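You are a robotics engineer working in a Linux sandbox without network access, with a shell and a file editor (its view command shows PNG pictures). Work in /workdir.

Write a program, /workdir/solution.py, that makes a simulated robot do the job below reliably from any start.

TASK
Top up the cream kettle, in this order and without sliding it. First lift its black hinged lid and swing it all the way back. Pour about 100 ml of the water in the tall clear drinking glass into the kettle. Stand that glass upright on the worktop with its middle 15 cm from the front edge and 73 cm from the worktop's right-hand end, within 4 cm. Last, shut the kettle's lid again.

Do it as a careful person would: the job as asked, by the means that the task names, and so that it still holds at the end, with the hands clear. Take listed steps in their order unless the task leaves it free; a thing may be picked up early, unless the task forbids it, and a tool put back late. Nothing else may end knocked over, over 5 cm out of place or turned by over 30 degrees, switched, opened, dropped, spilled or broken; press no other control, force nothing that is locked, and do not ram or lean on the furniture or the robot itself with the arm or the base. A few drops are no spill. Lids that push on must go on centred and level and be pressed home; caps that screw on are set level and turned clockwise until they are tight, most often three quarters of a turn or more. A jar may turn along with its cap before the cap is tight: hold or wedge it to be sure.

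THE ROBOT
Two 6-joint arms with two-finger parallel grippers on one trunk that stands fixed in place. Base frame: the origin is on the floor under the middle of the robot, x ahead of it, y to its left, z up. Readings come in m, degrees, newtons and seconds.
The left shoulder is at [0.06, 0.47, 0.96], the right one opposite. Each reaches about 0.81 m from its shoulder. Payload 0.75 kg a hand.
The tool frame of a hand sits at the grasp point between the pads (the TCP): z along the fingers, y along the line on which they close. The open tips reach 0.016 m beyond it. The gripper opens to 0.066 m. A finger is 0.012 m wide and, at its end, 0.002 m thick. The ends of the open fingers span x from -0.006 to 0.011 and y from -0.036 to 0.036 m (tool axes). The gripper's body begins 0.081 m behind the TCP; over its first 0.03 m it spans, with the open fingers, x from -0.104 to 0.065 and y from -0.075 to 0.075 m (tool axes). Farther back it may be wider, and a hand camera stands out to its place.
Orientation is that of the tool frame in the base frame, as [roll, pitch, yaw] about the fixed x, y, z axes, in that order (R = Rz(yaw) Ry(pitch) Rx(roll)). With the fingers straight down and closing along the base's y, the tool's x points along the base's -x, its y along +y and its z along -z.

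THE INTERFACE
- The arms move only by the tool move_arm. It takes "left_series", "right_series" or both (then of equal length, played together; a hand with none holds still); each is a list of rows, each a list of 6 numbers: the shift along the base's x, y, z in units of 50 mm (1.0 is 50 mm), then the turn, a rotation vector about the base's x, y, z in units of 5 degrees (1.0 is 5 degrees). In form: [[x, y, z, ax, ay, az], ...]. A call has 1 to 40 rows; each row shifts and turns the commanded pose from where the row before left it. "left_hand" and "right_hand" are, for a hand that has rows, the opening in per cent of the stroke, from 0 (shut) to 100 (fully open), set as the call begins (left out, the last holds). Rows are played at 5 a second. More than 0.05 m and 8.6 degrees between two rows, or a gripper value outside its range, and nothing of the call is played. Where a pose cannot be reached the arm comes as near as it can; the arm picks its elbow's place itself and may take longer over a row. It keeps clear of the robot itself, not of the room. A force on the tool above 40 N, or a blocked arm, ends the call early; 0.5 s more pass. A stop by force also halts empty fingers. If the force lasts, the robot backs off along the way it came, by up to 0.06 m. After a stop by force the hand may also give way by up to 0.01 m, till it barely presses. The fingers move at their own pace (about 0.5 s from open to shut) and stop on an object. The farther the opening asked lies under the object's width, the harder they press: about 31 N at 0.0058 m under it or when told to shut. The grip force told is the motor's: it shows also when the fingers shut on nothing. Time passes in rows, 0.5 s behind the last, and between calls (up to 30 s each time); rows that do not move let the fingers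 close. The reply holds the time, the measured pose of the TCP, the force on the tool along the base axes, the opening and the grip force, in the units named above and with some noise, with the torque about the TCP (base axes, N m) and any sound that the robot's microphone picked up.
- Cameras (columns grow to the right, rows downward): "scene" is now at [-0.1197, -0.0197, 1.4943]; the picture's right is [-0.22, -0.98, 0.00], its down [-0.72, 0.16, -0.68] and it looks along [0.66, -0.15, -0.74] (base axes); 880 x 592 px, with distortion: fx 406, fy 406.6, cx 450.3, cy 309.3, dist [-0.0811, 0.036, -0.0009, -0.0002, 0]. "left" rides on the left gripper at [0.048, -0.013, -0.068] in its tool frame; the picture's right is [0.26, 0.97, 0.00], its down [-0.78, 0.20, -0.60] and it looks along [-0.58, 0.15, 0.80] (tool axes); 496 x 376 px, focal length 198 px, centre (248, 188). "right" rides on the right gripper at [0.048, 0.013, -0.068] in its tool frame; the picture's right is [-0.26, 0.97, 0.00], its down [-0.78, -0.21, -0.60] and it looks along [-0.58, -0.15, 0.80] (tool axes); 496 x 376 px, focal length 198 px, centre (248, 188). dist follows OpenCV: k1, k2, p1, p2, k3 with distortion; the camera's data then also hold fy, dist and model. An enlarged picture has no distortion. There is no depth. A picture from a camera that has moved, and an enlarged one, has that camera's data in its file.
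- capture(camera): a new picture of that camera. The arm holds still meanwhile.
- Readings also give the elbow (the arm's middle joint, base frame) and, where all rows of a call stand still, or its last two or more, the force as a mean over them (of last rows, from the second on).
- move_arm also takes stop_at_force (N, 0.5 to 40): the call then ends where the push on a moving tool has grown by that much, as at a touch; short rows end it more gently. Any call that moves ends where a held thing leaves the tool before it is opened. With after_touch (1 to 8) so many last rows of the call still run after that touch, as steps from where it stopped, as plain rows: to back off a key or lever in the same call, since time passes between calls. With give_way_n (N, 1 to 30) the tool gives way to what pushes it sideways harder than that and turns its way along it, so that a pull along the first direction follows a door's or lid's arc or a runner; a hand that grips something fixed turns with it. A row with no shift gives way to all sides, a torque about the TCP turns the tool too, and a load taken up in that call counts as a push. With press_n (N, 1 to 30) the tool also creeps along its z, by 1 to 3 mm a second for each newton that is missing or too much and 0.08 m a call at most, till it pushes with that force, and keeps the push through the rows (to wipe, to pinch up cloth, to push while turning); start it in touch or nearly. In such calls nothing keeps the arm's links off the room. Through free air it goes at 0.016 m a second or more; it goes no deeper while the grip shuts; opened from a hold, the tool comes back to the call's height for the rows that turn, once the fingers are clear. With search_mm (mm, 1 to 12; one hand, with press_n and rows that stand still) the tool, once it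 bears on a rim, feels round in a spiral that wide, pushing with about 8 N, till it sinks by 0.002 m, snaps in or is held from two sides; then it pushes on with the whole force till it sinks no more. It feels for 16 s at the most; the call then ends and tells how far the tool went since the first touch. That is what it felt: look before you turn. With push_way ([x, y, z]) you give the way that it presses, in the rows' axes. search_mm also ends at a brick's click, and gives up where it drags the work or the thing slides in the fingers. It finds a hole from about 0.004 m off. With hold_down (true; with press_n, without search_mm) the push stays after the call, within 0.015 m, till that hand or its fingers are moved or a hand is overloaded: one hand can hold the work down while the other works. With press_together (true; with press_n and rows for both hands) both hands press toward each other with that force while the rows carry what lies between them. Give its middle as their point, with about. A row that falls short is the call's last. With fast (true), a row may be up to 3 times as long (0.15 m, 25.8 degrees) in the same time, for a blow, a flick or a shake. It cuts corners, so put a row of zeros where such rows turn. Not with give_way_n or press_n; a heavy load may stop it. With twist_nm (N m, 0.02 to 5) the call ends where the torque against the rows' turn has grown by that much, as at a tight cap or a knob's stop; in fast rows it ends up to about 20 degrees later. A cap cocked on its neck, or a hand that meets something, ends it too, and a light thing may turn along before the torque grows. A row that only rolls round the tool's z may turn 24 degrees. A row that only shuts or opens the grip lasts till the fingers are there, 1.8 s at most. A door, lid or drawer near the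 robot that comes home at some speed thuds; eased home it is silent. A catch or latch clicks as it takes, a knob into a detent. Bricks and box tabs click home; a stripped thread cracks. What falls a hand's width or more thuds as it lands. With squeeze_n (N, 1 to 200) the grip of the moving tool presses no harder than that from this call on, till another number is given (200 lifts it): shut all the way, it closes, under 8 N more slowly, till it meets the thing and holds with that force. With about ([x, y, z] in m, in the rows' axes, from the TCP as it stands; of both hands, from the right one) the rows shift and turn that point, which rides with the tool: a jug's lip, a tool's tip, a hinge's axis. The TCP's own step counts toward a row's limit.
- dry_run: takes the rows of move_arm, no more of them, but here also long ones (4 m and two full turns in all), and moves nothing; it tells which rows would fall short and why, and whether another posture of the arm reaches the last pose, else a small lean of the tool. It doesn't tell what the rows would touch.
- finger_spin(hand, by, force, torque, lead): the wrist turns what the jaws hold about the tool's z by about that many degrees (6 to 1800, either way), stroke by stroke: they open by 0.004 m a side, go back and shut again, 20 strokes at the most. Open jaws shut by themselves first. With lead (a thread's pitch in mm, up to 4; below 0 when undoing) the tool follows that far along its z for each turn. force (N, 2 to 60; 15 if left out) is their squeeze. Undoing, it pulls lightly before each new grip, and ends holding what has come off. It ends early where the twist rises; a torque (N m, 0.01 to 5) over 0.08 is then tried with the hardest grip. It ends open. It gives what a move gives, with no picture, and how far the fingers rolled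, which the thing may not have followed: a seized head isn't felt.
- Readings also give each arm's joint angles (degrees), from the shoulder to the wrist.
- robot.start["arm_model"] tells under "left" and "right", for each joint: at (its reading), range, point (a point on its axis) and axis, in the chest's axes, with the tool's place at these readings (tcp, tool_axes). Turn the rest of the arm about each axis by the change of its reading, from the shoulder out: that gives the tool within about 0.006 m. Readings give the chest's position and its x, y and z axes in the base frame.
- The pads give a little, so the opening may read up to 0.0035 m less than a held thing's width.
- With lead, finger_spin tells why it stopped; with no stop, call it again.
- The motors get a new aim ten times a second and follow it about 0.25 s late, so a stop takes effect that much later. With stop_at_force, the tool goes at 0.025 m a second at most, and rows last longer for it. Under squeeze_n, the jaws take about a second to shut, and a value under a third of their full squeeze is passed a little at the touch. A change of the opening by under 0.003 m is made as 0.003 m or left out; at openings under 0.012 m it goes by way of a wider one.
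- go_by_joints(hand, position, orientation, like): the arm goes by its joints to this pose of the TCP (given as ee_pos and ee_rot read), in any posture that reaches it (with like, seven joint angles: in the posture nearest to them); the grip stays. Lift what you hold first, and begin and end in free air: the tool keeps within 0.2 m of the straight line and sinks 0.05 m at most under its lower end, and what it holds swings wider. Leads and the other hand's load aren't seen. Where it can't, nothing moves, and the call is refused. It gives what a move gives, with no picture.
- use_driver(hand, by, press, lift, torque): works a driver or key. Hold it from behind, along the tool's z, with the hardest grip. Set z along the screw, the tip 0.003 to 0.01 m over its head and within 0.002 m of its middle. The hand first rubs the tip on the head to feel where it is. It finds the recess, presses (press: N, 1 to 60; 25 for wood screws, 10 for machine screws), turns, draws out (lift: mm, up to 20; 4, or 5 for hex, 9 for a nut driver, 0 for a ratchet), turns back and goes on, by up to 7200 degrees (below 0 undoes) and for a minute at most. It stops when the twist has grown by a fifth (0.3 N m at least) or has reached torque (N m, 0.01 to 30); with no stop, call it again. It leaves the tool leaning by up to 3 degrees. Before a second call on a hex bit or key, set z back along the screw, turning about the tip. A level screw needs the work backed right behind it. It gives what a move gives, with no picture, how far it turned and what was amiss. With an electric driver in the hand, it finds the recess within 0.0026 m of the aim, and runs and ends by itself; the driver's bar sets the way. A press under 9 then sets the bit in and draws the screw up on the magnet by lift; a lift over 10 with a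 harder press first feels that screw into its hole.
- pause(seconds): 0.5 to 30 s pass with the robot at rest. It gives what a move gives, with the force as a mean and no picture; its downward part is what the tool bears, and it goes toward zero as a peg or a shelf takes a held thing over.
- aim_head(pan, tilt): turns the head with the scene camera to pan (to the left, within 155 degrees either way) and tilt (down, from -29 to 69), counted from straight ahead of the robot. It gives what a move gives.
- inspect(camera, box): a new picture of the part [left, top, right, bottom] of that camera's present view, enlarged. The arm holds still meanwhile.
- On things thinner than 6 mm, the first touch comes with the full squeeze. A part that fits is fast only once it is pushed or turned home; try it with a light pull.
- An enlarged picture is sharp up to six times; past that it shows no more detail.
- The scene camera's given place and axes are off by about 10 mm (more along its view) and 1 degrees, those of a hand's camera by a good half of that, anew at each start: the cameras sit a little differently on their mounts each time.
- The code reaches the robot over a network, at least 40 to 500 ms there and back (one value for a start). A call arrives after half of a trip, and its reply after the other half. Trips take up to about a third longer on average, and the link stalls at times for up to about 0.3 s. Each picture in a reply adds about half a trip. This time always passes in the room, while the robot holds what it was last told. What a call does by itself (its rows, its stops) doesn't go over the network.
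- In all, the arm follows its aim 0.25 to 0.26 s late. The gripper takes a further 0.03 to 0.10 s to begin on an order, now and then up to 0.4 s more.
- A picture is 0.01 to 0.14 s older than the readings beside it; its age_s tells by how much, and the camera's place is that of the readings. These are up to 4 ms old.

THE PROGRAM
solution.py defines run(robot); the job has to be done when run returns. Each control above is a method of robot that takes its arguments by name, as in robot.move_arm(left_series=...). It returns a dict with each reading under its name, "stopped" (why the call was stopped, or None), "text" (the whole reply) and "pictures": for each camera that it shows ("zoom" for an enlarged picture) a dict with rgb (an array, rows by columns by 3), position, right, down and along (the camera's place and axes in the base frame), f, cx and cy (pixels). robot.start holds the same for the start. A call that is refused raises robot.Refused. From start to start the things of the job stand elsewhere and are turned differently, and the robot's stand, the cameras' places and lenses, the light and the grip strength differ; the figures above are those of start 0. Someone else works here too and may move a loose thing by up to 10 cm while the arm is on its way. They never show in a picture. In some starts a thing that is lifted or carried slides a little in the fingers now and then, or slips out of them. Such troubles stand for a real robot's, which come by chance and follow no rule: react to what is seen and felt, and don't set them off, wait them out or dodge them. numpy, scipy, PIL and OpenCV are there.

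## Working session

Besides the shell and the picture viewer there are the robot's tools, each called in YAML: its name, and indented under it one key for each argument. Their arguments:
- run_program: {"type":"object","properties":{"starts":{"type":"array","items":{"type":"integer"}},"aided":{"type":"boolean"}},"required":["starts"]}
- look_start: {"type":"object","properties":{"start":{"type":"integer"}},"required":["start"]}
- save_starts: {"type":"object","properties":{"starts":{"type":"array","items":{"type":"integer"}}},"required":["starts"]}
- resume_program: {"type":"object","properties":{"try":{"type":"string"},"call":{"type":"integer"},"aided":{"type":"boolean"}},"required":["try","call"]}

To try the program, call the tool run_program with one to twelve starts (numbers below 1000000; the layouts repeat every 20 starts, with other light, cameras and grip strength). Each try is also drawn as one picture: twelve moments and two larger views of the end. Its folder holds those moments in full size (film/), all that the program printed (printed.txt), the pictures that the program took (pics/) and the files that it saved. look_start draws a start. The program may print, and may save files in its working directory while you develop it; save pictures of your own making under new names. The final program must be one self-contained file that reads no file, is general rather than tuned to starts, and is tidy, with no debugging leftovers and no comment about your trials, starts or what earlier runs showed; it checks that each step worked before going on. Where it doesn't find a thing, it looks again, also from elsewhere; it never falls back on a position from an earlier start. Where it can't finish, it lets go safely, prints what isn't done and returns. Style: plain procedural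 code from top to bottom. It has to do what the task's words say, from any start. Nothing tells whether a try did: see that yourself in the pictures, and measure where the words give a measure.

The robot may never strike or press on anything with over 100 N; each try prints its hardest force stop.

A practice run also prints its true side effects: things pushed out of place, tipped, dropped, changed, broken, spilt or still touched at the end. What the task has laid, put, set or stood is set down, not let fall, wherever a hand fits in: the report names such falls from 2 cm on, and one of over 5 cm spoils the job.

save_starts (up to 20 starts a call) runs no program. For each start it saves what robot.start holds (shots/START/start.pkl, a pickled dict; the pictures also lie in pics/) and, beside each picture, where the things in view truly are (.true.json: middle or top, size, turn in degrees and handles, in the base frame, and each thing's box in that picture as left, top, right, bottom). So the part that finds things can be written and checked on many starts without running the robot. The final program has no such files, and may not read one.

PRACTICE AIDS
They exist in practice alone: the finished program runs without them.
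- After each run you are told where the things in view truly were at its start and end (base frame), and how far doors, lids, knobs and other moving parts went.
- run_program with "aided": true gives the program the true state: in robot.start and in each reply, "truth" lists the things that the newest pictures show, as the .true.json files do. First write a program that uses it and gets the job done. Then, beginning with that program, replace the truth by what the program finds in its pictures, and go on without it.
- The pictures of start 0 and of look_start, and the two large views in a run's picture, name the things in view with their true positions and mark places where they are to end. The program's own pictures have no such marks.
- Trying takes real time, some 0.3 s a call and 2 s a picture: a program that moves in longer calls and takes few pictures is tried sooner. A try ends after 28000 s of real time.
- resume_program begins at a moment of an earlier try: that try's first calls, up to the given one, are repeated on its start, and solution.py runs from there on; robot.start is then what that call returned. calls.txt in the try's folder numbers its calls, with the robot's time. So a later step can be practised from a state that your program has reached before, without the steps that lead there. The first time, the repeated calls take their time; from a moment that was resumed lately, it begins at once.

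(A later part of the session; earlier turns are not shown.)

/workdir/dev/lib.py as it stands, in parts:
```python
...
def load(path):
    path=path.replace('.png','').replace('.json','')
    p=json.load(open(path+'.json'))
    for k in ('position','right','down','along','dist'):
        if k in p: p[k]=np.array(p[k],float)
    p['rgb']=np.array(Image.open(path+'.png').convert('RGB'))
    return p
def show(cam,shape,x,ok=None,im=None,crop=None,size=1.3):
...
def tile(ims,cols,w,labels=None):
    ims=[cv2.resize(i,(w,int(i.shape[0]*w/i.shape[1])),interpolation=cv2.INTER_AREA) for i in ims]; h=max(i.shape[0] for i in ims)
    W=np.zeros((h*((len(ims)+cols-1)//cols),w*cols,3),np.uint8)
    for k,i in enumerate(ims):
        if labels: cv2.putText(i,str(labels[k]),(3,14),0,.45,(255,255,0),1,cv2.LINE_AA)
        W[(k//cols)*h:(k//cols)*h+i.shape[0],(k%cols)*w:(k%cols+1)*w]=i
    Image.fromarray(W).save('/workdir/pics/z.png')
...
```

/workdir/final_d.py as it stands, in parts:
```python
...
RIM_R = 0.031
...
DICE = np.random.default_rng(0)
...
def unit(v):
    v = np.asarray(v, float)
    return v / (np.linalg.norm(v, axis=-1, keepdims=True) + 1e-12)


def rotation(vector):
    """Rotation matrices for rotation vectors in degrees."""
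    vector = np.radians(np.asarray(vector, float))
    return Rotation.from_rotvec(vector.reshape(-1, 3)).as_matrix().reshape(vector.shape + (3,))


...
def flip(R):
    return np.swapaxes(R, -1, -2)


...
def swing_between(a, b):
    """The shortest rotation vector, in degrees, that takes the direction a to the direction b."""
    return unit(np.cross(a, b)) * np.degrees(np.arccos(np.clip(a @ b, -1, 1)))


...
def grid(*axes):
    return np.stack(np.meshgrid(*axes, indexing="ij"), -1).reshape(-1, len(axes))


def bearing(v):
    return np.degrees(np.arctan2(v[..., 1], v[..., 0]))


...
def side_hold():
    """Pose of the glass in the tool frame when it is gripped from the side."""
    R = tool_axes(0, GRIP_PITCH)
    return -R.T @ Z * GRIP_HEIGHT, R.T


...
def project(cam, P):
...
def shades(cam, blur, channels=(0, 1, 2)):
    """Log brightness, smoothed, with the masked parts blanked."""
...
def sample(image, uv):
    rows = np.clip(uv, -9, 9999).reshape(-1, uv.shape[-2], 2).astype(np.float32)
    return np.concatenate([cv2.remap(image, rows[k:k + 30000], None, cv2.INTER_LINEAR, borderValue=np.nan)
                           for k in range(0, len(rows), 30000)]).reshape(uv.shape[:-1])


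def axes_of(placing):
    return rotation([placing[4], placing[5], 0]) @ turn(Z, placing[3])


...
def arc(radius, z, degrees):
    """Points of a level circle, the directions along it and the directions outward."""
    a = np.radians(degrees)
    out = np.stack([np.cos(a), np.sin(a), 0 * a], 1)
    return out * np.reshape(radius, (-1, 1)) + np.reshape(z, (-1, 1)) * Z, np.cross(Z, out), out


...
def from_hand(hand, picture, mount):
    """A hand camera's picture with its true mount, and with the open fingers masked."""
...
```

View /workdir/pics/z.png

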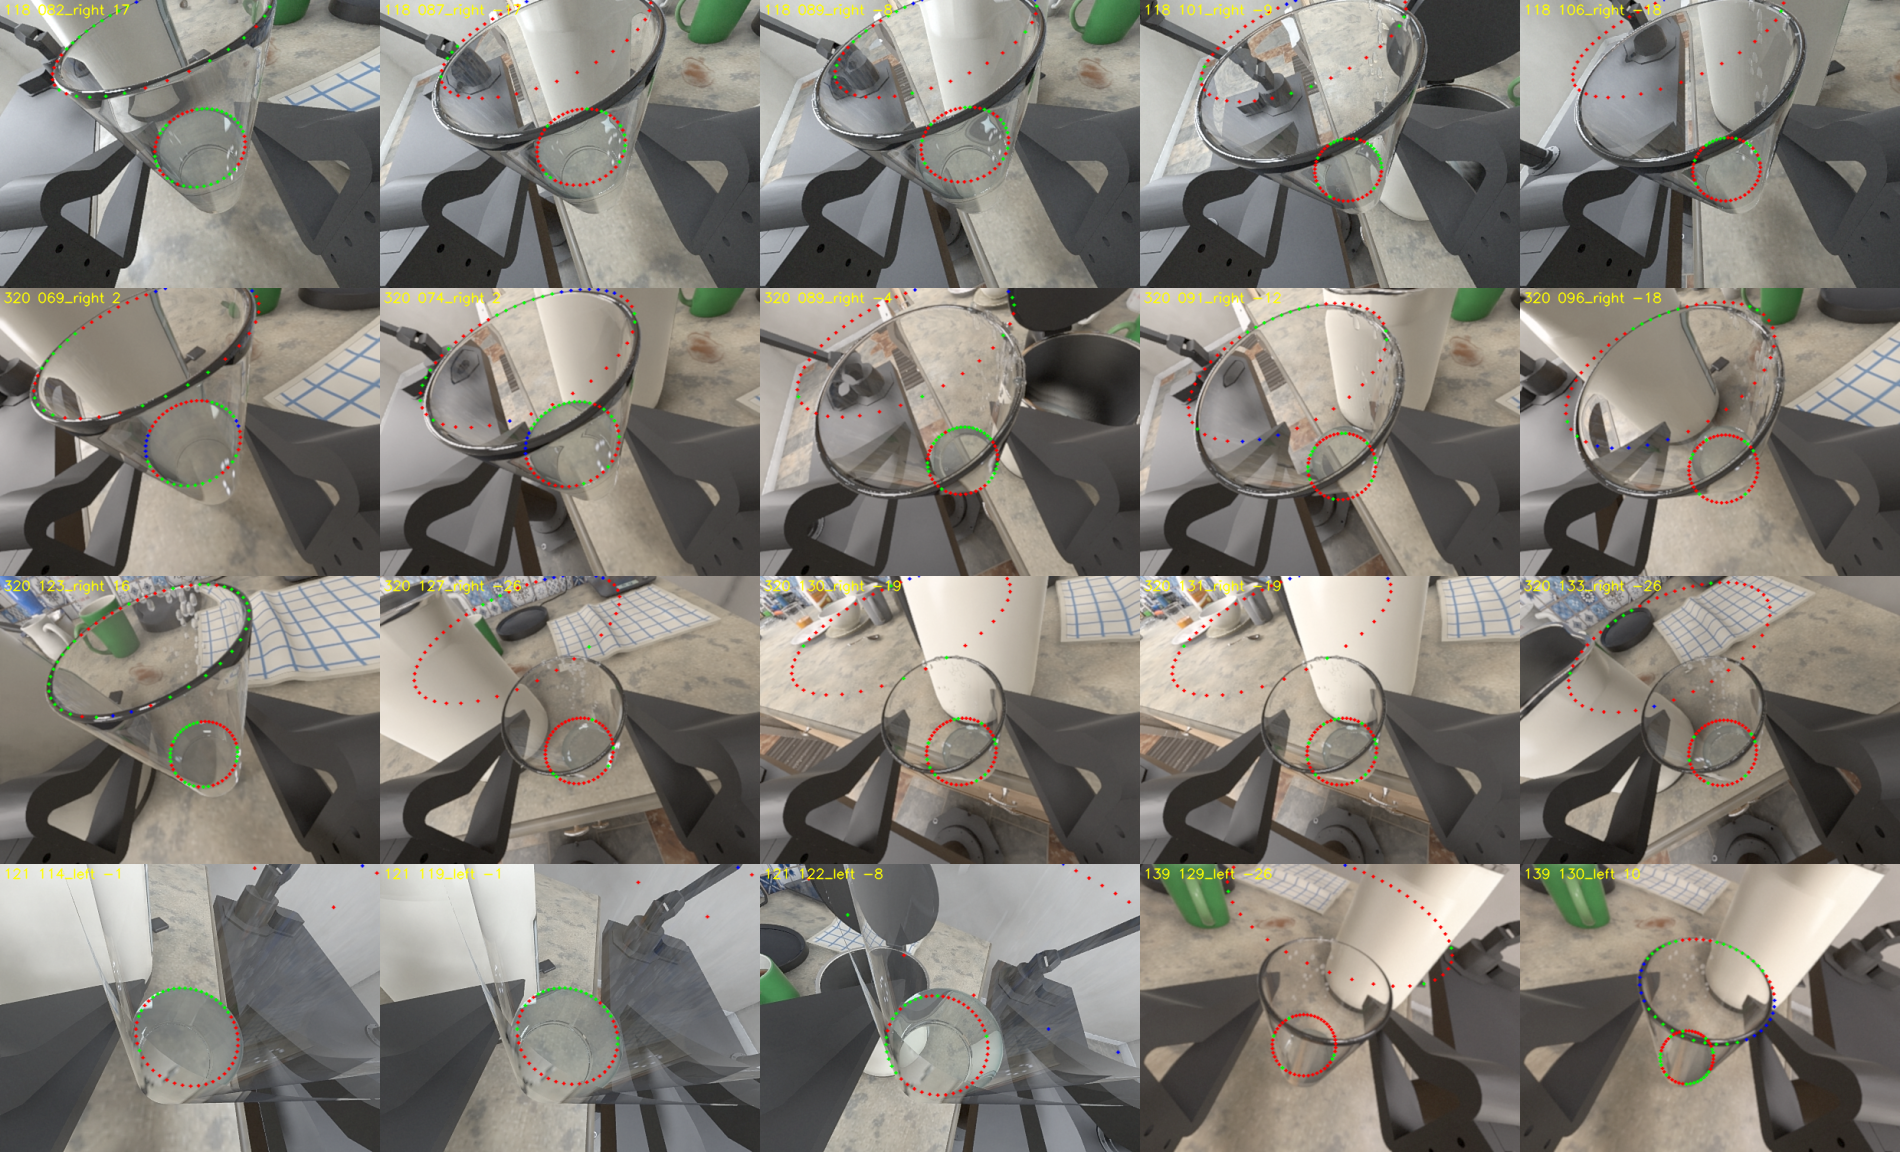

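```bash
cd /workdir && cat > dev/w156.py <<'EOF'
exec(open('/workdir/dev/lib.py').read())
rec=[r for f in sorted(glob.glob('dev/holds/*.rec')) for r in pickle.load(open(f,'rb'))]
good=[r for r in rec if r['which']>=0 and r['raw'][r['which']]['sup']>20 and np.nansum(r['raw'][r['which']]['b'][:48])>15]
print(len(good))
rng=np.random.default_rng(1); ims=[];labels=[]
slid=[r for r in good if r['raw'][r['which']]['above']<.045]; print(len(slid))
for r in [good[i] for i in rng.choice(len(good),14,replace=False)]+[slid[i] for i in rng.choice(len(slid),10,replace=False)]:
    cam=from_hand(r['hand'],load(f"runs/{r['run']}/pics/{r['name']}"),r['mount']); q=r['raw'][r['which']]; x=q['x']
    A=axes_of(x); e=(cam['position']-x[:3])@A
    P,T,out=arc(RIM_R,0,bearing(e)+np.arange(-180,180,1.)); P=P@A.T+x[:3]; T=T@A.T; out=out@A.T
    N=unit(np.cross(T,cam['position']-P)); 
    uv=project(cam,P+np.linspace(-.007,.007,113)[:,None,None]*N).astype(np.float32)
    im=cv2.remap(cam['rgb'],uv,None,cv2.INTER_LINEAR); im[56,::6]=(255,0,0); im[[56-20,56+20],::12]=(0,255,0)
    ims.append(im); labels.append(f"{r['run'][-3:]} {r['name'][:5]} h{e[2]*1e3:.0f} r{np.hypot(*e[:2])*1e3:.0f}")
tile(ims,4,440,labels)
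EOF
python3 dev/w156.py
```

```text
146
13
```

View /workdir/pics/z.png

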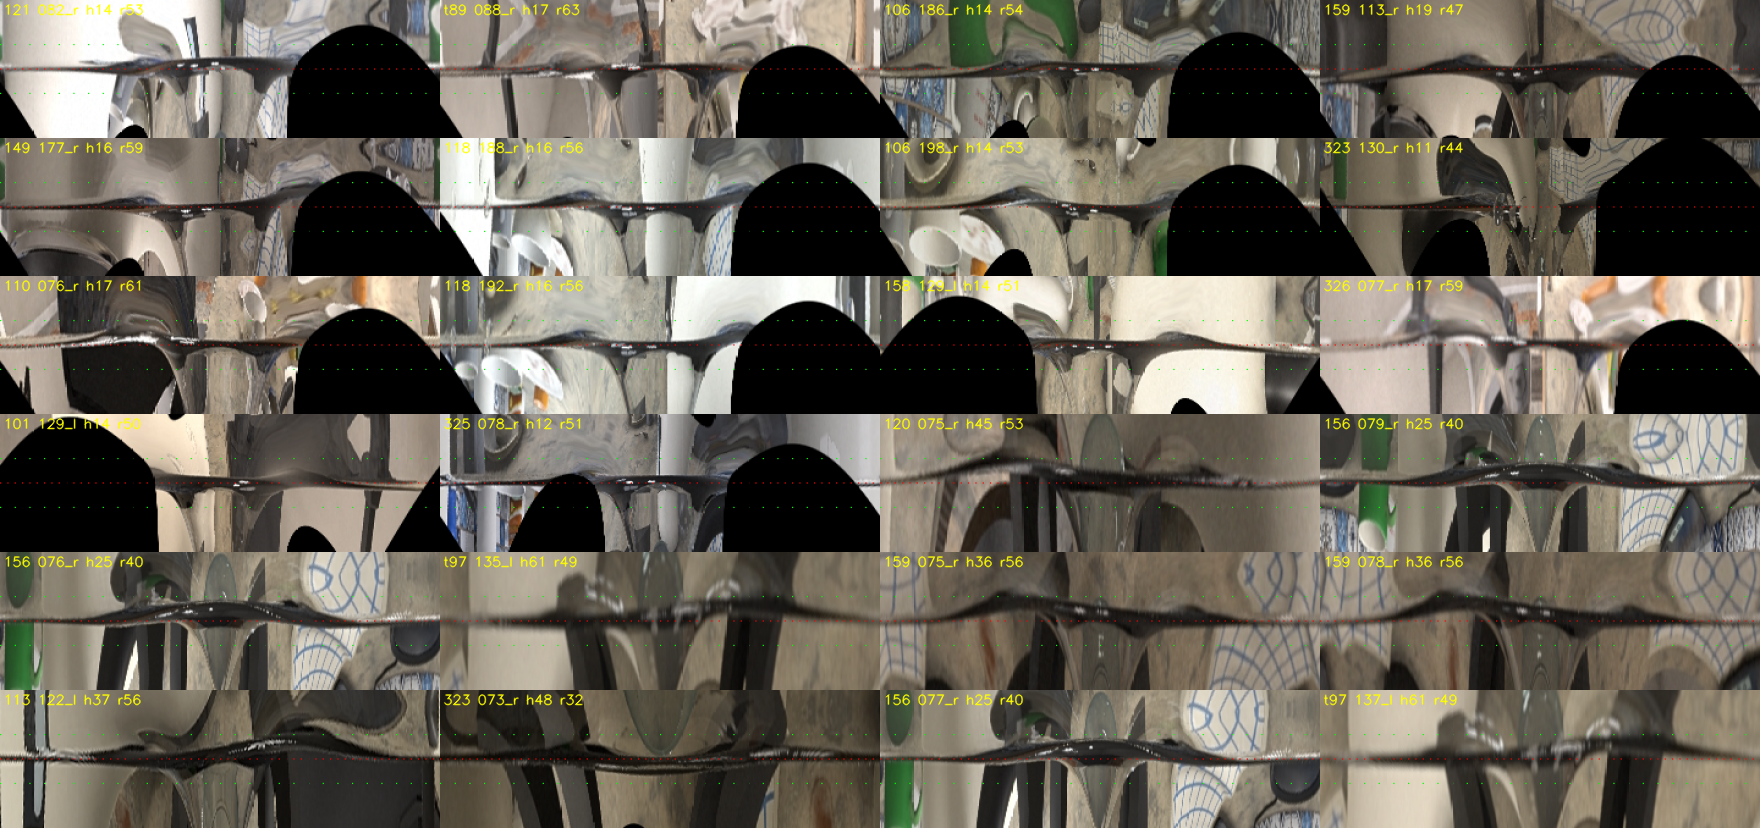

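```bash
cd /workdir && cat > dev/rim_new.py <<'EOF'
def rim_evidence(cam, middles, axes):
    """How well a picture from close by bears out the rim's dark band at each of these middles and
    axes. A stretch of it that is out of the picture, or against a dark ground, does not count."""
    ring, along, _ = arc(RIM_R, 0, np.arange(0, 360, 7.5))
    P = middles[:, None] + ring @ flip(axes)
    across = unit(np.cross(along @ flip(axes), P - cam["position"]))
    image = shades(cam, 0.7)
    a, b, c, d = (sample(image, project(cam, P + w * across)) for w in (-W, -w0, w0, W))
    band, ground = np.minimum(b, c), np.minimum(a, d)
    shows = np.clip((ground - band) / CAP, 0, 1)
    should_show = np.clip((np.maximum(ground, band) - np.percentile(image, 10) - D0) / D1, 0, 1)
    return np.nansum(shows - AG * should_show, -1)
W,w0,CAP,D0,D1,AG=.002,.0003,.3,.15,.4,.45

def rims(cam,p,R):
    R0=R@side_hold()[1]
    def placed(v): return p+v[:,:3]@R0.T, R0@rotation(v[:,3:])
    v=grid(np.arange(-.024,.0211,.0015),[0],np.arange(0,.0721,.0015),[0],np.arange(-12,12.1,3),[0])
    def score(v): return rim_evidence(cam,*placed(v))-((v/[.012,.001,1,2,5,1])**2).sum(1)/2
    s=score(v); out=[]
    for _ in range(6):
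        b=v[s.argmax()]; s[np.linalg.norm((v-b)[:,:3],axis=1)<.004]=-np.inf
        for size in (1,.6,.3):
            near=b+np.r_[[np.zeros(6)],DICE.normal(size=(250,6))]*[.001,.0007,.001,1.5,1.5,0]*size
            b=near[score(near).argmax()]
        out.append((score(b[None])[0],b))
    return sorted(out,key=lambda o:-o[0])
EOF
cat > dev/w157.py <<'EOF'
exec(open('/workdir/dev/lib.py').read()); exec(open('/workdir/dev/rim_new.py').read()); cv2.setNumThreads(1)
for run in sys.argv[1:]:
    rec=pickle.load(open(f'dev/holds/{run}.rec','rb')); out=[]; t=time.time()
    for r in rec:
        cam=from_hand(r['hand'],load(f"runs/{r['run']}/pics/{r['name']}"),r['mount']); del cam['mask']
        out.append(rims(cam,r['p'],r['R']))
    pickle.dump(out,open(f'dev/holds/{run}.rim','wb'))
    if os.environ.get('V'):
        for r,o in zip(rec,out): print(run[-3:],r['name'],r['k'],'%.0f'%o[0][0],(o[0][1]*[1e3,1e3,1e3,1,1,1]).round(1)[:5],'| other %.0f'%max([q[0] for q in o if np.linalg.norm((q[1]-o[0][1])[:3])>.008]+[-99]))
        print((time.time()-t)/len(rec))
EOF
V=1 python3 dev/w157.py 028_start118 042_start320 028_start121 031_start139 042_start323
```

```text
118 082_right 0 9 [-1.   0.  60.1  1.6  0.8] | other 2
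118 087_right 1 13 [-9.5 -0.1 57.3 -0.7 -4.4] | other 1
118 089_right 2 13 [-9.4  0.  57.2  0.7 -3.6] | other 1
118 092_right 3 11 [-8.7  0.3 56.6  1.1 -4.4] | other 2
118 101_right 4 10 [-12.8  -0.4  55.9  -0.3  -3.9] | other 1
118 103_right 5 14 [-12.7   0.4  54.8  -0.   -5. ] | other 6
118 106_right 6 12 [-12.7   0.6  55.5  -0.3  -6.7] | other 1
118 132_right 0 3 [16.  -0.2 62.9  0.5  9.9] | other 1
118 137_right 1 3 [13.8 -0.7 64.3 -1.   7.9] | other -0
118 139_right 2 3 [ 5.2  0.1 69.6  0.3  4.6] | other 3
118 148_right 3 5 [16.9  0.7 59.8  0.2 11.4] | other 3
118 150_right 4 5 [13.   0.3 61.3 -1.  10.4] | other 3
118 152_right 5 5 [14.7  0.4 60.6 -0.6 10.9] | other 5
118 183_right 0 14 [-0.6 -0.1 58.5 -1.3 -2.6] | other -0
118 188_right 1 16 [-0.8 -0.2 58.6  1.3 -1. ] | other 5
118 190_right 2 15 [-0.5 -0.1 58.1  0.5 -2.1] | other 3
118 192_right 3 13 [-0.3 -0.5 58.1  1.6 -1.5] | other 4
118 194_right 4 13 [-1.2 -0.1 58.3 -0.2 -0.9] | other 4
118 196_right 5 12 [-0.9  0.1 58.4 -0.2 -2.1] | other 4
118 225_left 0 10 [ 3.2  0.5 60.4  0.6  0.4] | other 5
118 229_left 1 7 [-0.6  0.4 60.3 -1.  -1.9] | other 3
0.16298607417515346
320 069_right 0 9 [-1.3  0.3 61.7 -0.1 -2.6] | other 3
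320 074_right 1 13 [-3.8  0.6 56.9 -2.  -6.2] | other 1
320 077_right 2 13 [-4.9  0.1 57.4 -0.6 -5.5] | other 1
320 079_right 3 11 [-4.7  0.2 57.7 -0.5 -5. ] | other 3
320 089_right 4 8 [-11.6  -0.3  53.2  -0.8 -10.3] | other 3
320 091_right 5 14 [-10.9  -0.6  53.1   1.9 -11.7] | other 1
320 094_right 6 11 [-12.3   0.5  52.8  -0.2 -13. ] | other 5
320 096_right 7 13 [-11.3   0.3  53.4  -0.8 -10.1] | other 3
320 123_right 0 16 [ 0.1 -0.1 57.5  0.8 -1.2] | other 2
320 127_right 1 14 [ -1.9   0.1  19.8   1.6 -13.2] | other 4
320 130_right 2 24 [-1.2  0.2 21.5 -1.6 -9.5] | other 10
320 131_right 3 24 [-1.1 -0.  21.4 -0.1 -8.7] | other 3
320 133_right 4 15 [ -1.3   0.   21.2  -0.7 -10. ] | other 3
320 158_right 0 13 [ 0.1  0.2 61.1  1.1 -0.1] | other 1
320 163_right 1 12 [-0.7  0.2 61.8 -0.3 -0.2] | other 1
320 165_right 2 11 [-0.1  0.1 62.6  0.9 -3.1] | other 2
320 167_right 3 10 [-0.7 -0.2 61.9  0.5 -1. ] | other 3
320 194_left 0 1 [-8.7 -0.1 58.4  0.3 -1.3] | other -0
320 198_left 1 1 [-4.8  0.2 57.3 -0.4 -4.1] | other -0
320 201_left 2 2 [-4.9  0.  57.4 -0.1 -3.1] | other -0
0.16964502334594728
121 074_right 0 11 [-0.1 -0.3 59.2 -0.1  0.2] | other -99
121 079_right 1 15 [-1.   0.3 58.7 -0.1  3.5] | other 3
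121 082_right 2 16 [-0.8 -0.  60.  -0.2  0.5] | other 5
121 084_right 3 12 [-0.4 -0.2 60.1 -0.9 -0. ] | other 2
121 087_right 4 12 [-0.5  0.6 59.1 -0.3  0.1] | other 6
121 114_left 0 1 [-4.4  0.7 61.7 -0.2 -0.9] | other -0
121 119_left 1 2 [-4.3  0.  61.1 -0.1 -3.5] | other 1
121 122_left 2 2 [-4.5  0.1 61.5 -1.3 -3.8] | other -0
121 130_left 3 2 [-4.7 -0.1 61.6  1.5 -4. ] | other 0
121 133_left 4 2 [-6.6  0.2 59.9 -0.6 -2. ] | other 1
121 135_left 5 2 [-4.9  0.4 61.1 -0.5 -1.8] | other 1
0.17101151292974298
139 072_right 0 2 [ 3.2 -0.1 61.5  1.3 -4. ] | other 2
139 077_right 1 2 [-2.6  0.6 61.5  1.  -0.9] | other 2
139 079_right 2 1 [ 7.2 -0.1 63.2 -0.2  1.6] | other 1
139 082_right 3 2 [-1.9  0.2 62.7 -0.3 -0.2] | other 1
139 091_right 4 2 [-1.6  0.1 62.5 -0.1 -0.3] | other 2
139 093_right 5 2 [10.4  0.2 62.4 -0.2  0.4] | other 2
139 095_right 6 2 [-4.5 -0.  62.2 -0.3 -1.6] | other 1
139 124_left 0 4 [ 0.5 -0.2 61.6 -0.2 -0.5] | other 2
139 129_left 1 17 [ 0.7 -0.2 24.6 -0.8 -1.8] | other -0
139 130_left 2 18 [ 0.6 -0.2 24.9 -0.4 -1.6] | other 0
139 133_left 3 17 [ 0.8  0.  24.5 -1.  -2.9] | other 0
139 160_left 0 6 [-1.2 -0.1 60.  -0.2 -3. ] | other 2
139 165_left 1 7 [-1.7 -0.1 59.9 -0.3 -1.4] | other 1
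0.17122413561894342
323 068_right 0 11 [ 0.6 -0.1 56.6  1.5 -3.5] | other 7
323 073_right 1 21 [-13.9   0.2  18.2   0.3  -4.9] | other 3
323 075_right 2 15 [-11.   -0.2  19.6   0.9   5.8] | other 5
323 078_right 3 12 [-10.7  -0.2  19.4   1.9   5.5] | other 4
323 087_right 4 11 [-11.6   0.   23.2   1.2  10.9] | other 4
323 090_right 5 12 [-11.3   0.3  19.9   0.2   5.5] | other 4
323 092_right 6 16 [-12.1   0.2  20.    0.9   4.3] | other 1
323 095_right 7 22 [-17.   -0.   19.2  -0.3  -7.4] | other 8
323 123_right 0 8 [ 0.4 -0.8 59.   0.3 -0.8] | other 4
323 128_right 1 7 [ 0.4 -0.3 58.   0.2 -3.3] | other 6
323 130_right 2 9 [ 0.2 -0.4 57.9  0.8 -2.9] | other 4
323 132_right 3 11 [-0.2 -0.7 58.4  0.2 -3.3] | other 5
323 134_right 4 18 [-2.   0.3 54.  -0.1 -3.9] | other 4
323 137_right 5 18 [-1.6  0.2 53.9  0.3 -2.5] | other 3
323 139_right 6 17 [-2.  -0.3 54.   1.4 -3.2] | other 2
323 167_left 0 4 [-9.8  0.1 59.1 -0.5 -1.9] | other 2
323 172_left 1 3 [-2.5 -0.3 58.7 -1.5 -6.6] | other 1
0.174821418874404
```

```bash
cd /workdir; time (ls dev/holds/*.pkl | xargs -n1 basename | sed 's/.pkl//' | OMP_NUM_THREADS=1 OPENBLAS_NUM_THREADS=1 xargs -P2 -n20 python3 dev/w157.py); cat > dev/w158.py <<'EOF'
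exec(open('/workdir/dev/lib.py').read())
rows=[]
for f in sorted(glob.glob('dev/holds/*.rec')):
    rec=pickle.load(open(f,'rb')); rim=pickle.load(open(f[:-3]+'rim','rb'))
    starts=[i for i,r in enumerate(rec) if r['k']==0]+[len(rec)]
    for a,b in zip(starts,starts[1:]):
        seq=[(o[0][0],o[0][1]) for o in rim[a:b]]
        ref=seq[0][1] if seq[0][0]>6 else np.array([0,0,.06,0,0,0])
        odd=[s>5 and np.linalg.norm((v-ref)[:3])>.007 for s,v in seq]
        if any(odd): print(rec[a]['run'][2:].replace('_start','/'),rec[a]['name'],' '.join('%.0f:(%.0f,%.0f,%.0f)'%(s,v[0]*1e3,v[2]*1e3,v[4]) for s,v in seq))
EOF
python3 dev/w158.py
```

```text
2/88 066_right 11:(0,60,-1) 12:(-6,57,-3) 10:(-4,57,-4) 10:(-3,56,-4) 17:(-3,55,-4) 18:(-7,53,-7) 13:(-7,52,-9) 11:(-7,52,-10) 16:(-7,53,-9) 13:(-7,52,-10)
2/88 126_right 9:(2,58,3) 15:(1,33,-4) 16:(0,33,-3) 15:(2,-1,-3) 17:(2,-1,-3) 15:(3,0,-2)
2/90 071_right 10:(-1,59,-2) 13:(-9,55,-5) 15:(-10,55,-4) 17:(-8,52,-4) 19:(-9,53,-3) 21:(-10,54,-1) 18:(-9,51,-7) 19:(-9,52,-4) 20:(-9,52,-5) 15:(-9,52,-5)
2/93 110_left 10:(4,60,1) 8:(3,59,2) 6:(6,60,-1) 9:(14,61,7) 8:(3,60,-0) 6:(5,58,1) 11:(-0,55,-2) 11:(-1,55,-2) 19:(0,55,-3)
2/95 067_right 5:(5,58,7) 7:(7,56,8) 6:(8,55,9) 8:(15,54,9) 11:(6,54,10) 3:(-1,54,9) 8:(5,54,11) 7:(4,54,11)
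3/100 127_left 3:(14,64,5) 4:(12,63,-0) 7:(7,64,1)
3/102 066_right 11:(5,59,0) 13:(5,58,-1) 12:(5,58,-0) 7:(7,57,1) 11:(5,57,3) 13:(5,58,0) 10:(6,58,-1) 7:(5,57,3) 8:(7,57,2) 12:(6,58,-0) 8:(7,57,2) 13:(5,59,0) 13:(5,59,0) 6:(17,50,4) 10:(7,57,1) 7:(3,60,0) 9:(6,57,2) 14:(7,58,-0)
3/96 070_right 9:(4,59,9) 9:(7,58,9) 9:(5,59,9) 9:(-7,58,-2) 17:(-7,52,-2) 19:(-7,51,-2)
3/96 112_left 8:(0,62,0) 11:(-0,62,-0) 11:(-5,60,-3) 13:(-6,60,-3) 12:(-5,60,-4) 10:(-7,61,-1) 6:(-5,61,-7) 6:(-4,59,-5)
3/97 130_left 15:(1,60,-1) 19:(3,17,-6) 18:(2,18,-5) 20:(3,16,-7)
3/97 165_left 16:(-0,61,-1) 18:(-6,59,-3) 17:(-7,55,-4) 20:(-9,55,-4)
3/99 065_right 10:(14,54,10) 5:(8,54,11) 5:(-8,55,5) 9:(9,54,11) 8:(-13,55,6) 7:(-16,56,6) 13:(6,58,-1) 12:(6,58,-1) 11:(7,58,-2) 11:(6,58,-1) 11:(5,58,-2)
4/105 114_left 8:(4,61,0) 19:(3,35,-1) 20:(2,35,-2) 18:(2,35,-3)
4/105 149_left 12:(2,57,-0) 10:(-1,55,-3) 13:(-3,56,-3) 13:(-3,55,-3) 9:(-3,56,-3) 11:(-1,55,-6) 16:(-2,51,-3)
4/106 225_left 7:(19,56,8) 9:(7,58,8)
4/109 068_right 10:(-0,58,-0) 12:(-0,19,-4) 11:(-0,19,-2) 9:(-0,19,-4)
4/109 164_right 5:(-8,59,0) 6:(-6,58,1)
4/99 068_right 11:(14,53,12) 4:(-8,54,7) 3:(2,63,-3) 3:(4,62,1) 6:(-13,54,7) 6:(-17,55,7) 7:(-16,55,7) 7:(7,60,-0) 6:(7,60,0)
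5/113 069_right 4:(16,58,4) 2:(-10,59,-3) 5:(21,56,5) 4:(-6,57,1) 2:(-6,57,1) 4:(-9,57,-1) 2:(21,60,3)
5/113 113_left 11:(4,58,3) 28:(2,37,-2) 27:(2,36,-2) 26:(2,37,-0)
5/114 066_right 8:(-1,58,-1) 5:(-7,56,-5) 6:(-8,56,-6) 6:(-8,56,-4) 4:(-9,57,-2) 6:(-8,56,-4) 8:(-8,55,-5)
5/115 067_right 7:(-1,60,1) 10:(2,59,-1) 8:(-0,60,-1) 6:(9,59,-6) 5:(-2,60,-1) 8:(1,61,-5) 8:(-2,60,0) 9:(2,59,-2)
5/116 067_right 9:(2,57,2) 12:(-0,58,1) 11:(1,59,-1) 15:(-0,58,-0) 18:(-7,51,-3)
5/116 107_left 6:(21,60,7) 7:(18,59,8) 6:(19,59,8) 3:(-3,62,-1) 5:(-3,58,-5) 4:(-4,57,-3) 6:(-9,57,-7)
5/117 097_right 12:(2,60,-2) 22:(-7,21,-2) 20:(-7,22,-1) 22:(-8,22,-2)
8/118 082_right 13:(-2,61,1) 13:(-9,57,-4) 12:(-10,57,-4) 10:(-9,57,-3) 10:(-13,56,-4) 14:(-13,55,-4) 13:(-13,55,-5)
8/118 132_right 4:(15,63,9) 4:(15,64,9) 3:(4,71,3) 6:(11,61,11) 5:(13,61,10) 6:(13,61,11)
8/119 072_right 4:(-5,65,2) 8:(11,61,1) 4:(22,60,-3) 8:(12,61,-0) 10:(11,61,0) 10:(11,61,-1) 10:(10,61,-1)
8/120 070_right 11:(-0,60,-1) 20:(2,32,-3) 21:(1,32,-5) 18:(2,32,-5)
8/120 158_left 5:(14,56,6) 9:(12,29,0)
8/122 125_left 5:(1,59,-3) 4:(-12,62,-0) 4:(-13,61,-3) 3:(-0,60,-0) 6:(17,60,5) 4:(9,61,2)
8/124 122_right 7:(-0,59,-2) 9:(-1,59,-2) 11:(-1,59,-2) 7:(-1,59,-3) 9:(-1,59,-2) 7:(-8,60,-1)
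8/125 116_left 1:(-2,56,-2) 2:(-7,56,-3) 2:(-9,55,-1) 2:(-7,57,-8) 5:(-6,52,-4) 5:(-7,53,-3) 10:(-4,48,-6) 10:(-3,47,-11)
8/127 079_right 13:(2,61,-0) 9:(0,63,-4) 9:(-3,62,2) 8:(-4,61,6) 9:(8,71,6) 13:(1,61,-1)
8/129 119_right 8:(10,58,-4) 9:(7,58,-2) 8:(4,59,-1) 7:(-4,61,1) 9:(3,59,-1) 8:(3,59,-2)
1/130 125_left 16:(-1,65,-2) 16:(-1,66,-2) 14:(-1,65,-2) 14:(-1,65,-2) 16:(-2,65,-3) 17:(-8,62,-5) 18:(-8,63,-3)
1/131 115_left 5:(9,60,3) 5:(19,57,-1) 7:(15,59,-2) 10:(15,59,-2) 6:(7,61,3) 10:(2,60,-5) 11:(4,60,-8) 11:(5,59,-7)
1/139 124_left 5:(0,62,-0) 17:(1,25,-2) 18:(1,25,-2) 17:(1,25,-2)
7/151 074_right 5:(14,58,7) 5:(-12,59,-0) 4:(-12,59,-1) 6:(-1,58,3) 7:(2,57,1) 6:(1,58,-2) 6:(2,59,-0)
7/153 071_right 11:(7,51,14) 6:(-2,52,11) 8:(-2,53,14) 7:(6,59,-0) 7:(7,60,-2) 7:(7,59,-0)
7/154 158_left 6:(13,61,6) 2:(9,58,7) 3:(9,58,7)
7/155 068_right 2:(-1,60,0) 2:(-5,59,-4) 4:(-8,55,-1) 3:(-5,58,-5) 5:(6,56,-2) 3:(-5,58,-7) 4:(-8,57,-3) 5:(9,57,-3)
7/156 070_right 2:(-3,59,-1) 20:(-2,38,-2) 19:(-2,37,-1) 19:(-2,38,-1)
7/157 071_right 10:(7,58,0) 9:(9,58,-3) 7:(4,59,1) 10:(-1,57,-0) 7:(4,58,-7) 10:(3,57,-4) 11:(3,56,-2)
7/158 120_left 15:(2,60,-1) 16:(1,60,-2) 16:(0,61,-2) 15:(0,61,-1) 15:(-8,58,-3) 16:(-8,57,-4)
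7/159 070_right 8:(5,58,5) 23:(7,35,-2) 23:(7,36,-2) 23:(7,35,-1)
2/320 069_right 9:(-1,61,-2) 13:(-5,58,-5) 13:(-5,57,-6) 10:(-5,58,-5) 8:(-11,53,-11) 15:(-12,53,-12) 13:(-11,53,-12) 13:(-11,53,-11)
2/320 123_right 17:(-1,58,-3) 13:(-2,21,-12) 24:(-1,21,-10) 24:(-1,22,-9) 15:(-1,21,-11)
2/322 072_right 7:(-2,52,10) 6:(-20,55,10) 6:(4,58,0) 6:(-4,53,14) 6:(5,58,-0) 6:(5,59,-0) 5:(4,59,-1) 7:(5,59,-1) 7:(4,59,-1)
2/323 068_right 11:(1,56,-4) 22:(-14,18,-4) 15:(-11,19,5) 12:(-10,20,7) 11:(-12,19,4) 13:(-12,19,4) 14:(-12,18,2) 22:(-17,19,-6)
2/324 069_right 7:(7,60,-2) 7:(-0,60,1) 7:(14,59,-5) 7:(-0,60,-1) 8:(-2,60,-0) 7:(-1,60,-1) 6:(-1,60,-1)
2/325 116_left 7:(6,61,-0) 10:(11,59,-1) 12:(8,61,-2) 7:(2,62,4) 5:(2,65,-3) 11:(7,60,-0) 12:(13,58,-3)
2/327 073_right 5:(-11,57,5) 2:(4,63,2) 3:(3,63,2) 4:(-17,56,4) 5:(-11,56,8) 4:(6,63,0) 5:(15,62,-1) 4:(-18,57,4)
2/327 164_left 5:(13,60,3) 2:(10,62,0)
real	2m3.768s
user	3m20.399s
sys	0m40.:00s
```

```bash
cd /workdir && cat > dev/w159.py <<'EOF'
exec(open('/workdir/dev/lib.py').read())
ims=[];labels=[]
for spec in sys.argv[1:]:
    run,names=spec.split(':')
    rec=pickle.load(open(f'dev/holds/{run}.rec','rb')); rim=pickle.load(open(f'dev/holds/{run}.rim','rb'))
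    n,ks=names.split('+')
    i0=min(range(len(rec)),key=lambda i:abs(int(rec[i]['name'][:3])-int(n)))
    for k in ks:
        r=rec[i0+int(k)]; s,v=rim[i0+int(k)][0]
        cam=from_hand(r['hand'],load(f"runs/{r['run']}/pics/{r['name']}"),r['mount'])
        R0=r['R']@side_hold()[1]; x=np.r_[r['p']+R0@v[:3],0,swing_between(Z,(R0@rotation(v[3:]))[:,2])[:2],r['last'][6]]
        ims.append(show(cam,glass_shape,x,size=1.8)); labels.append(f"{r['run'][-3:]} {r['name']} {s:.0f} ({v[0]*1e3:.0f},{v[2]*1e3:.0f},{v[4]:.0f}) eye {((cam['position']-r['p'])@R0*1e3).round()[[0,2]]}")
tile(ims,4,460,labels)
EOF
python3 dev/w159.py 023_start99:065+06 037_start153:071+03 042_start322:072+04 028_start119:072+03 031_start131:115+35 022_start95:067+34 022_start93:110+03 028_start127:079+04 && echo ok
```

```text
ok
```

View /workdir/pics/z.png

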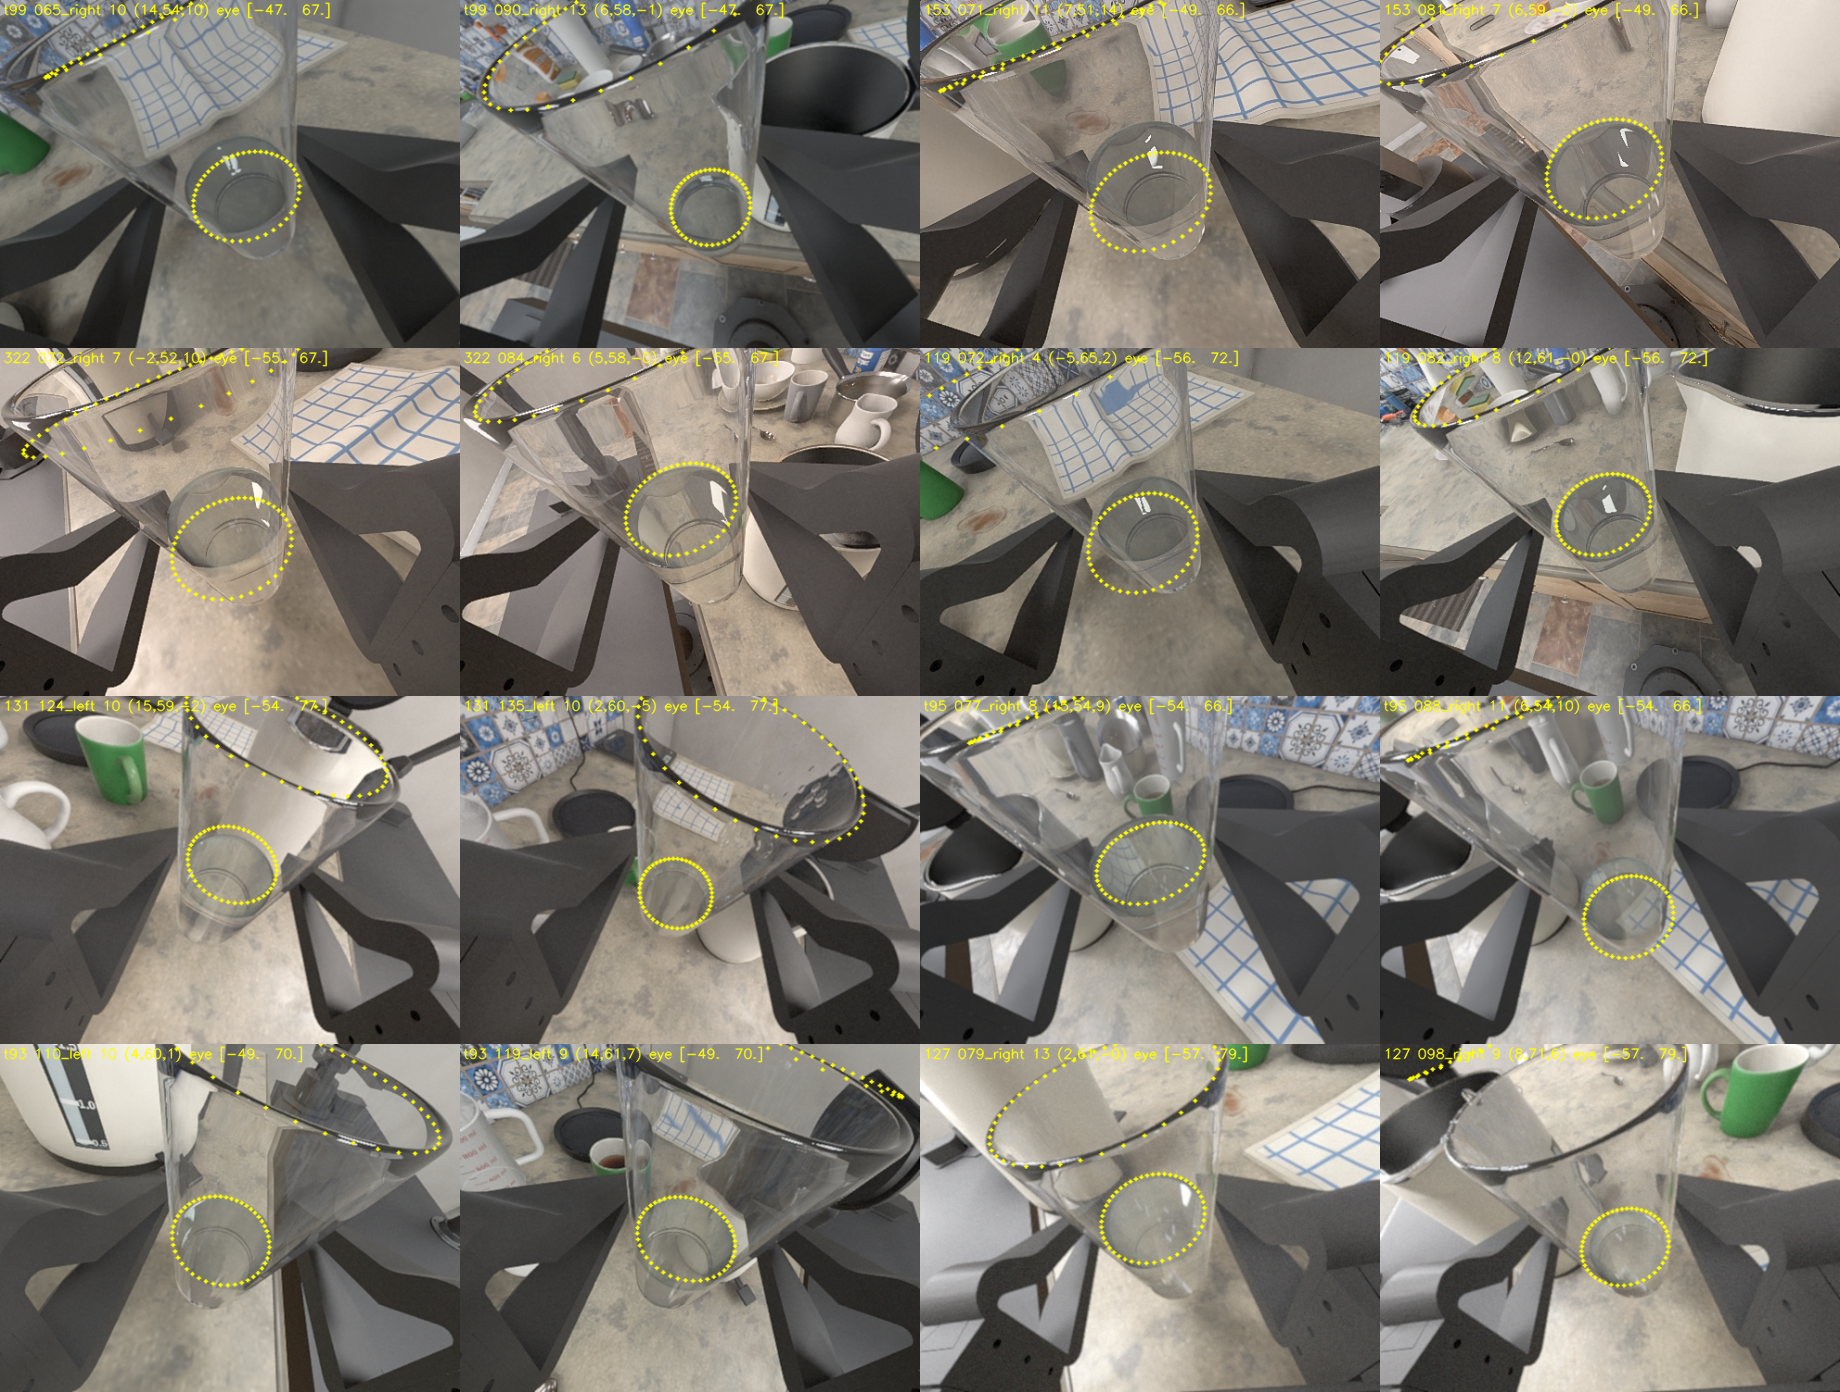

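```bash
cd /workdir && cat > dev/w160.py <<'EOF'
# collect: for slid pictures the true pose; for others the best false far-slide candidates; cache samples for tuning
exec(open('/workdir/dev/lib.py').read()); exec(open('/workdir/dev/rim_new.py').read()); cv2.setNumThreads(1)
import ast
par=ast.literal_eval(sys.argv[1]); W,w0,CAP,D0,D1,AG=par
T=[];Fa=[]
rng=np.random.default_rng(0)
for f in sorted(glob.glob('dev/holds/*.rec')):
    rec=pickle.load(open(f,'rb')); rim=pickle.load(open(f[:-3]+'rim','rb'))
    for r,o in zip(rec,rim):
        s,v=o[0]; slid=s>8 and v[2]<.045
        if not slid and rng.random()>float(sys.argv[2]): continue
        cam=from_hand(r['hand'],load(f"runs/{r['run']}/pics/{r['name']}"),r['mount']); del cam['mask']
        p,R0=r['p'],r['R']@side_hold()[1]
        def score(v): return rim_evidence(cam,p+v[:,:3]@R0.T,R0@rotation(v[:,3:]))-((v/[.014,.001,1,2,7,1])**2).sum(1)/2-99*(v[:,2]>.046)
        v=grid(np.arange(-.024,.0211,.0015),[0],np.arange(0,.0451,.0015),[0],np.arange(-12,12.1,3),[0]); s=score(v); best=-99
        for _ in range(4):
            b=v[s.argmax()]; s[np.linalg.norm((v-b)[:,:3],axis=1)<.004]=-np.inf
            for size in (1,.6,.3):
                near=b+np.r_[[np.zeros(6)],DICE.normal(size=(250,6))]*[.001,.0007,.001,1.5,1.5,0]*size
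                b=near[score(near).argmax()]
            best=max(best,score(b[None])[0])
        (T if slid else Fa).append(best)
print(par,'true',len(T),np.percentile(T,[0,5,20,50]).round(1),'false',len(Fa),np.percentile(Fa,[50,90,98,100]).round(1),flush=True)
EOF
cat > /tmp/pars.txt <<'EOF'
(.002,.0003,.3,.15,.4,.45)
(.002,.0003,.2,.15,.4,.45)
(.002,.0003,.15,.15,.4,.5)
(.0025,.0005,.2,.15,.4,.5)
(.0015,.0003,.2,.15,.4,.45)
(.002,.0003,.2,.0,.3,.45)
(.002,.0003,.2,.3,.4,.6)
(.002,.0000,.2,.15,.4,.45)
EOF
time (cat /tmp/pars.txt | OMP_NUM_THREADS=1 OPENBLAS_NUM_THREADS=1 xargs -P2 -I{} python3 dev/w160.py {} 0.3)
```

```text
(0.002, 0.0003, 0.2, 0.15, 0.4, 0.45) true 44 [11.3 14.1 18.  21.4] false 339 [-0.9  2.4  4.8 11.7]
(0.002, 0.0003, 0.3, 0.15, 0.4, 0.45) true 44 [ 8.3 10.7 15.6 18.7] false 339 [-3.4 -0.1  2.4  8.8]
(0.002, 0.0003, 0.15, 0.15, 0.4, 0.5) true 44 [10.3 12.7 16.6 20.8] false 339 [-1.1  2.4  5.1 10.6]
(0.0025, 0.0005, 0.2, 0.15, 0.4, 0.5) true 44 [10.1 12.3 16.  19.8] false 339 [-0.9  3.   5.9 17.1]
(0.0015, 0.0003, 0.2, 0.15, 0.4, 0.45) true 44 [ 9.4 15.7 18.7 22.3] false 339 [-2.3  1.   3.   9.3]
(0.002, 0.0003, 0.2, 0.0, 0.3, 0.45) true 44 [ 6.2 11.1 15.8 19.3] false 339 [-2.4  1.1  3.8 11.5]
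(0.002, 0.0, 0.2, 0.15, 0.4, 0.45) true 44 [ 3.   7.8 14.4 18.9] false 339 [-3.5 -0.4  1.5  3.9]
(0.002, 0.0003, 0.2, 0.3, 0.4, 0.6) true 44 [ 9.3 11.6 14.5 18.2] false 339 [-3.8  0.6  3.5  7.6]
real	3m37.046s
user	5m29.291s
sys	1m40.672s
```

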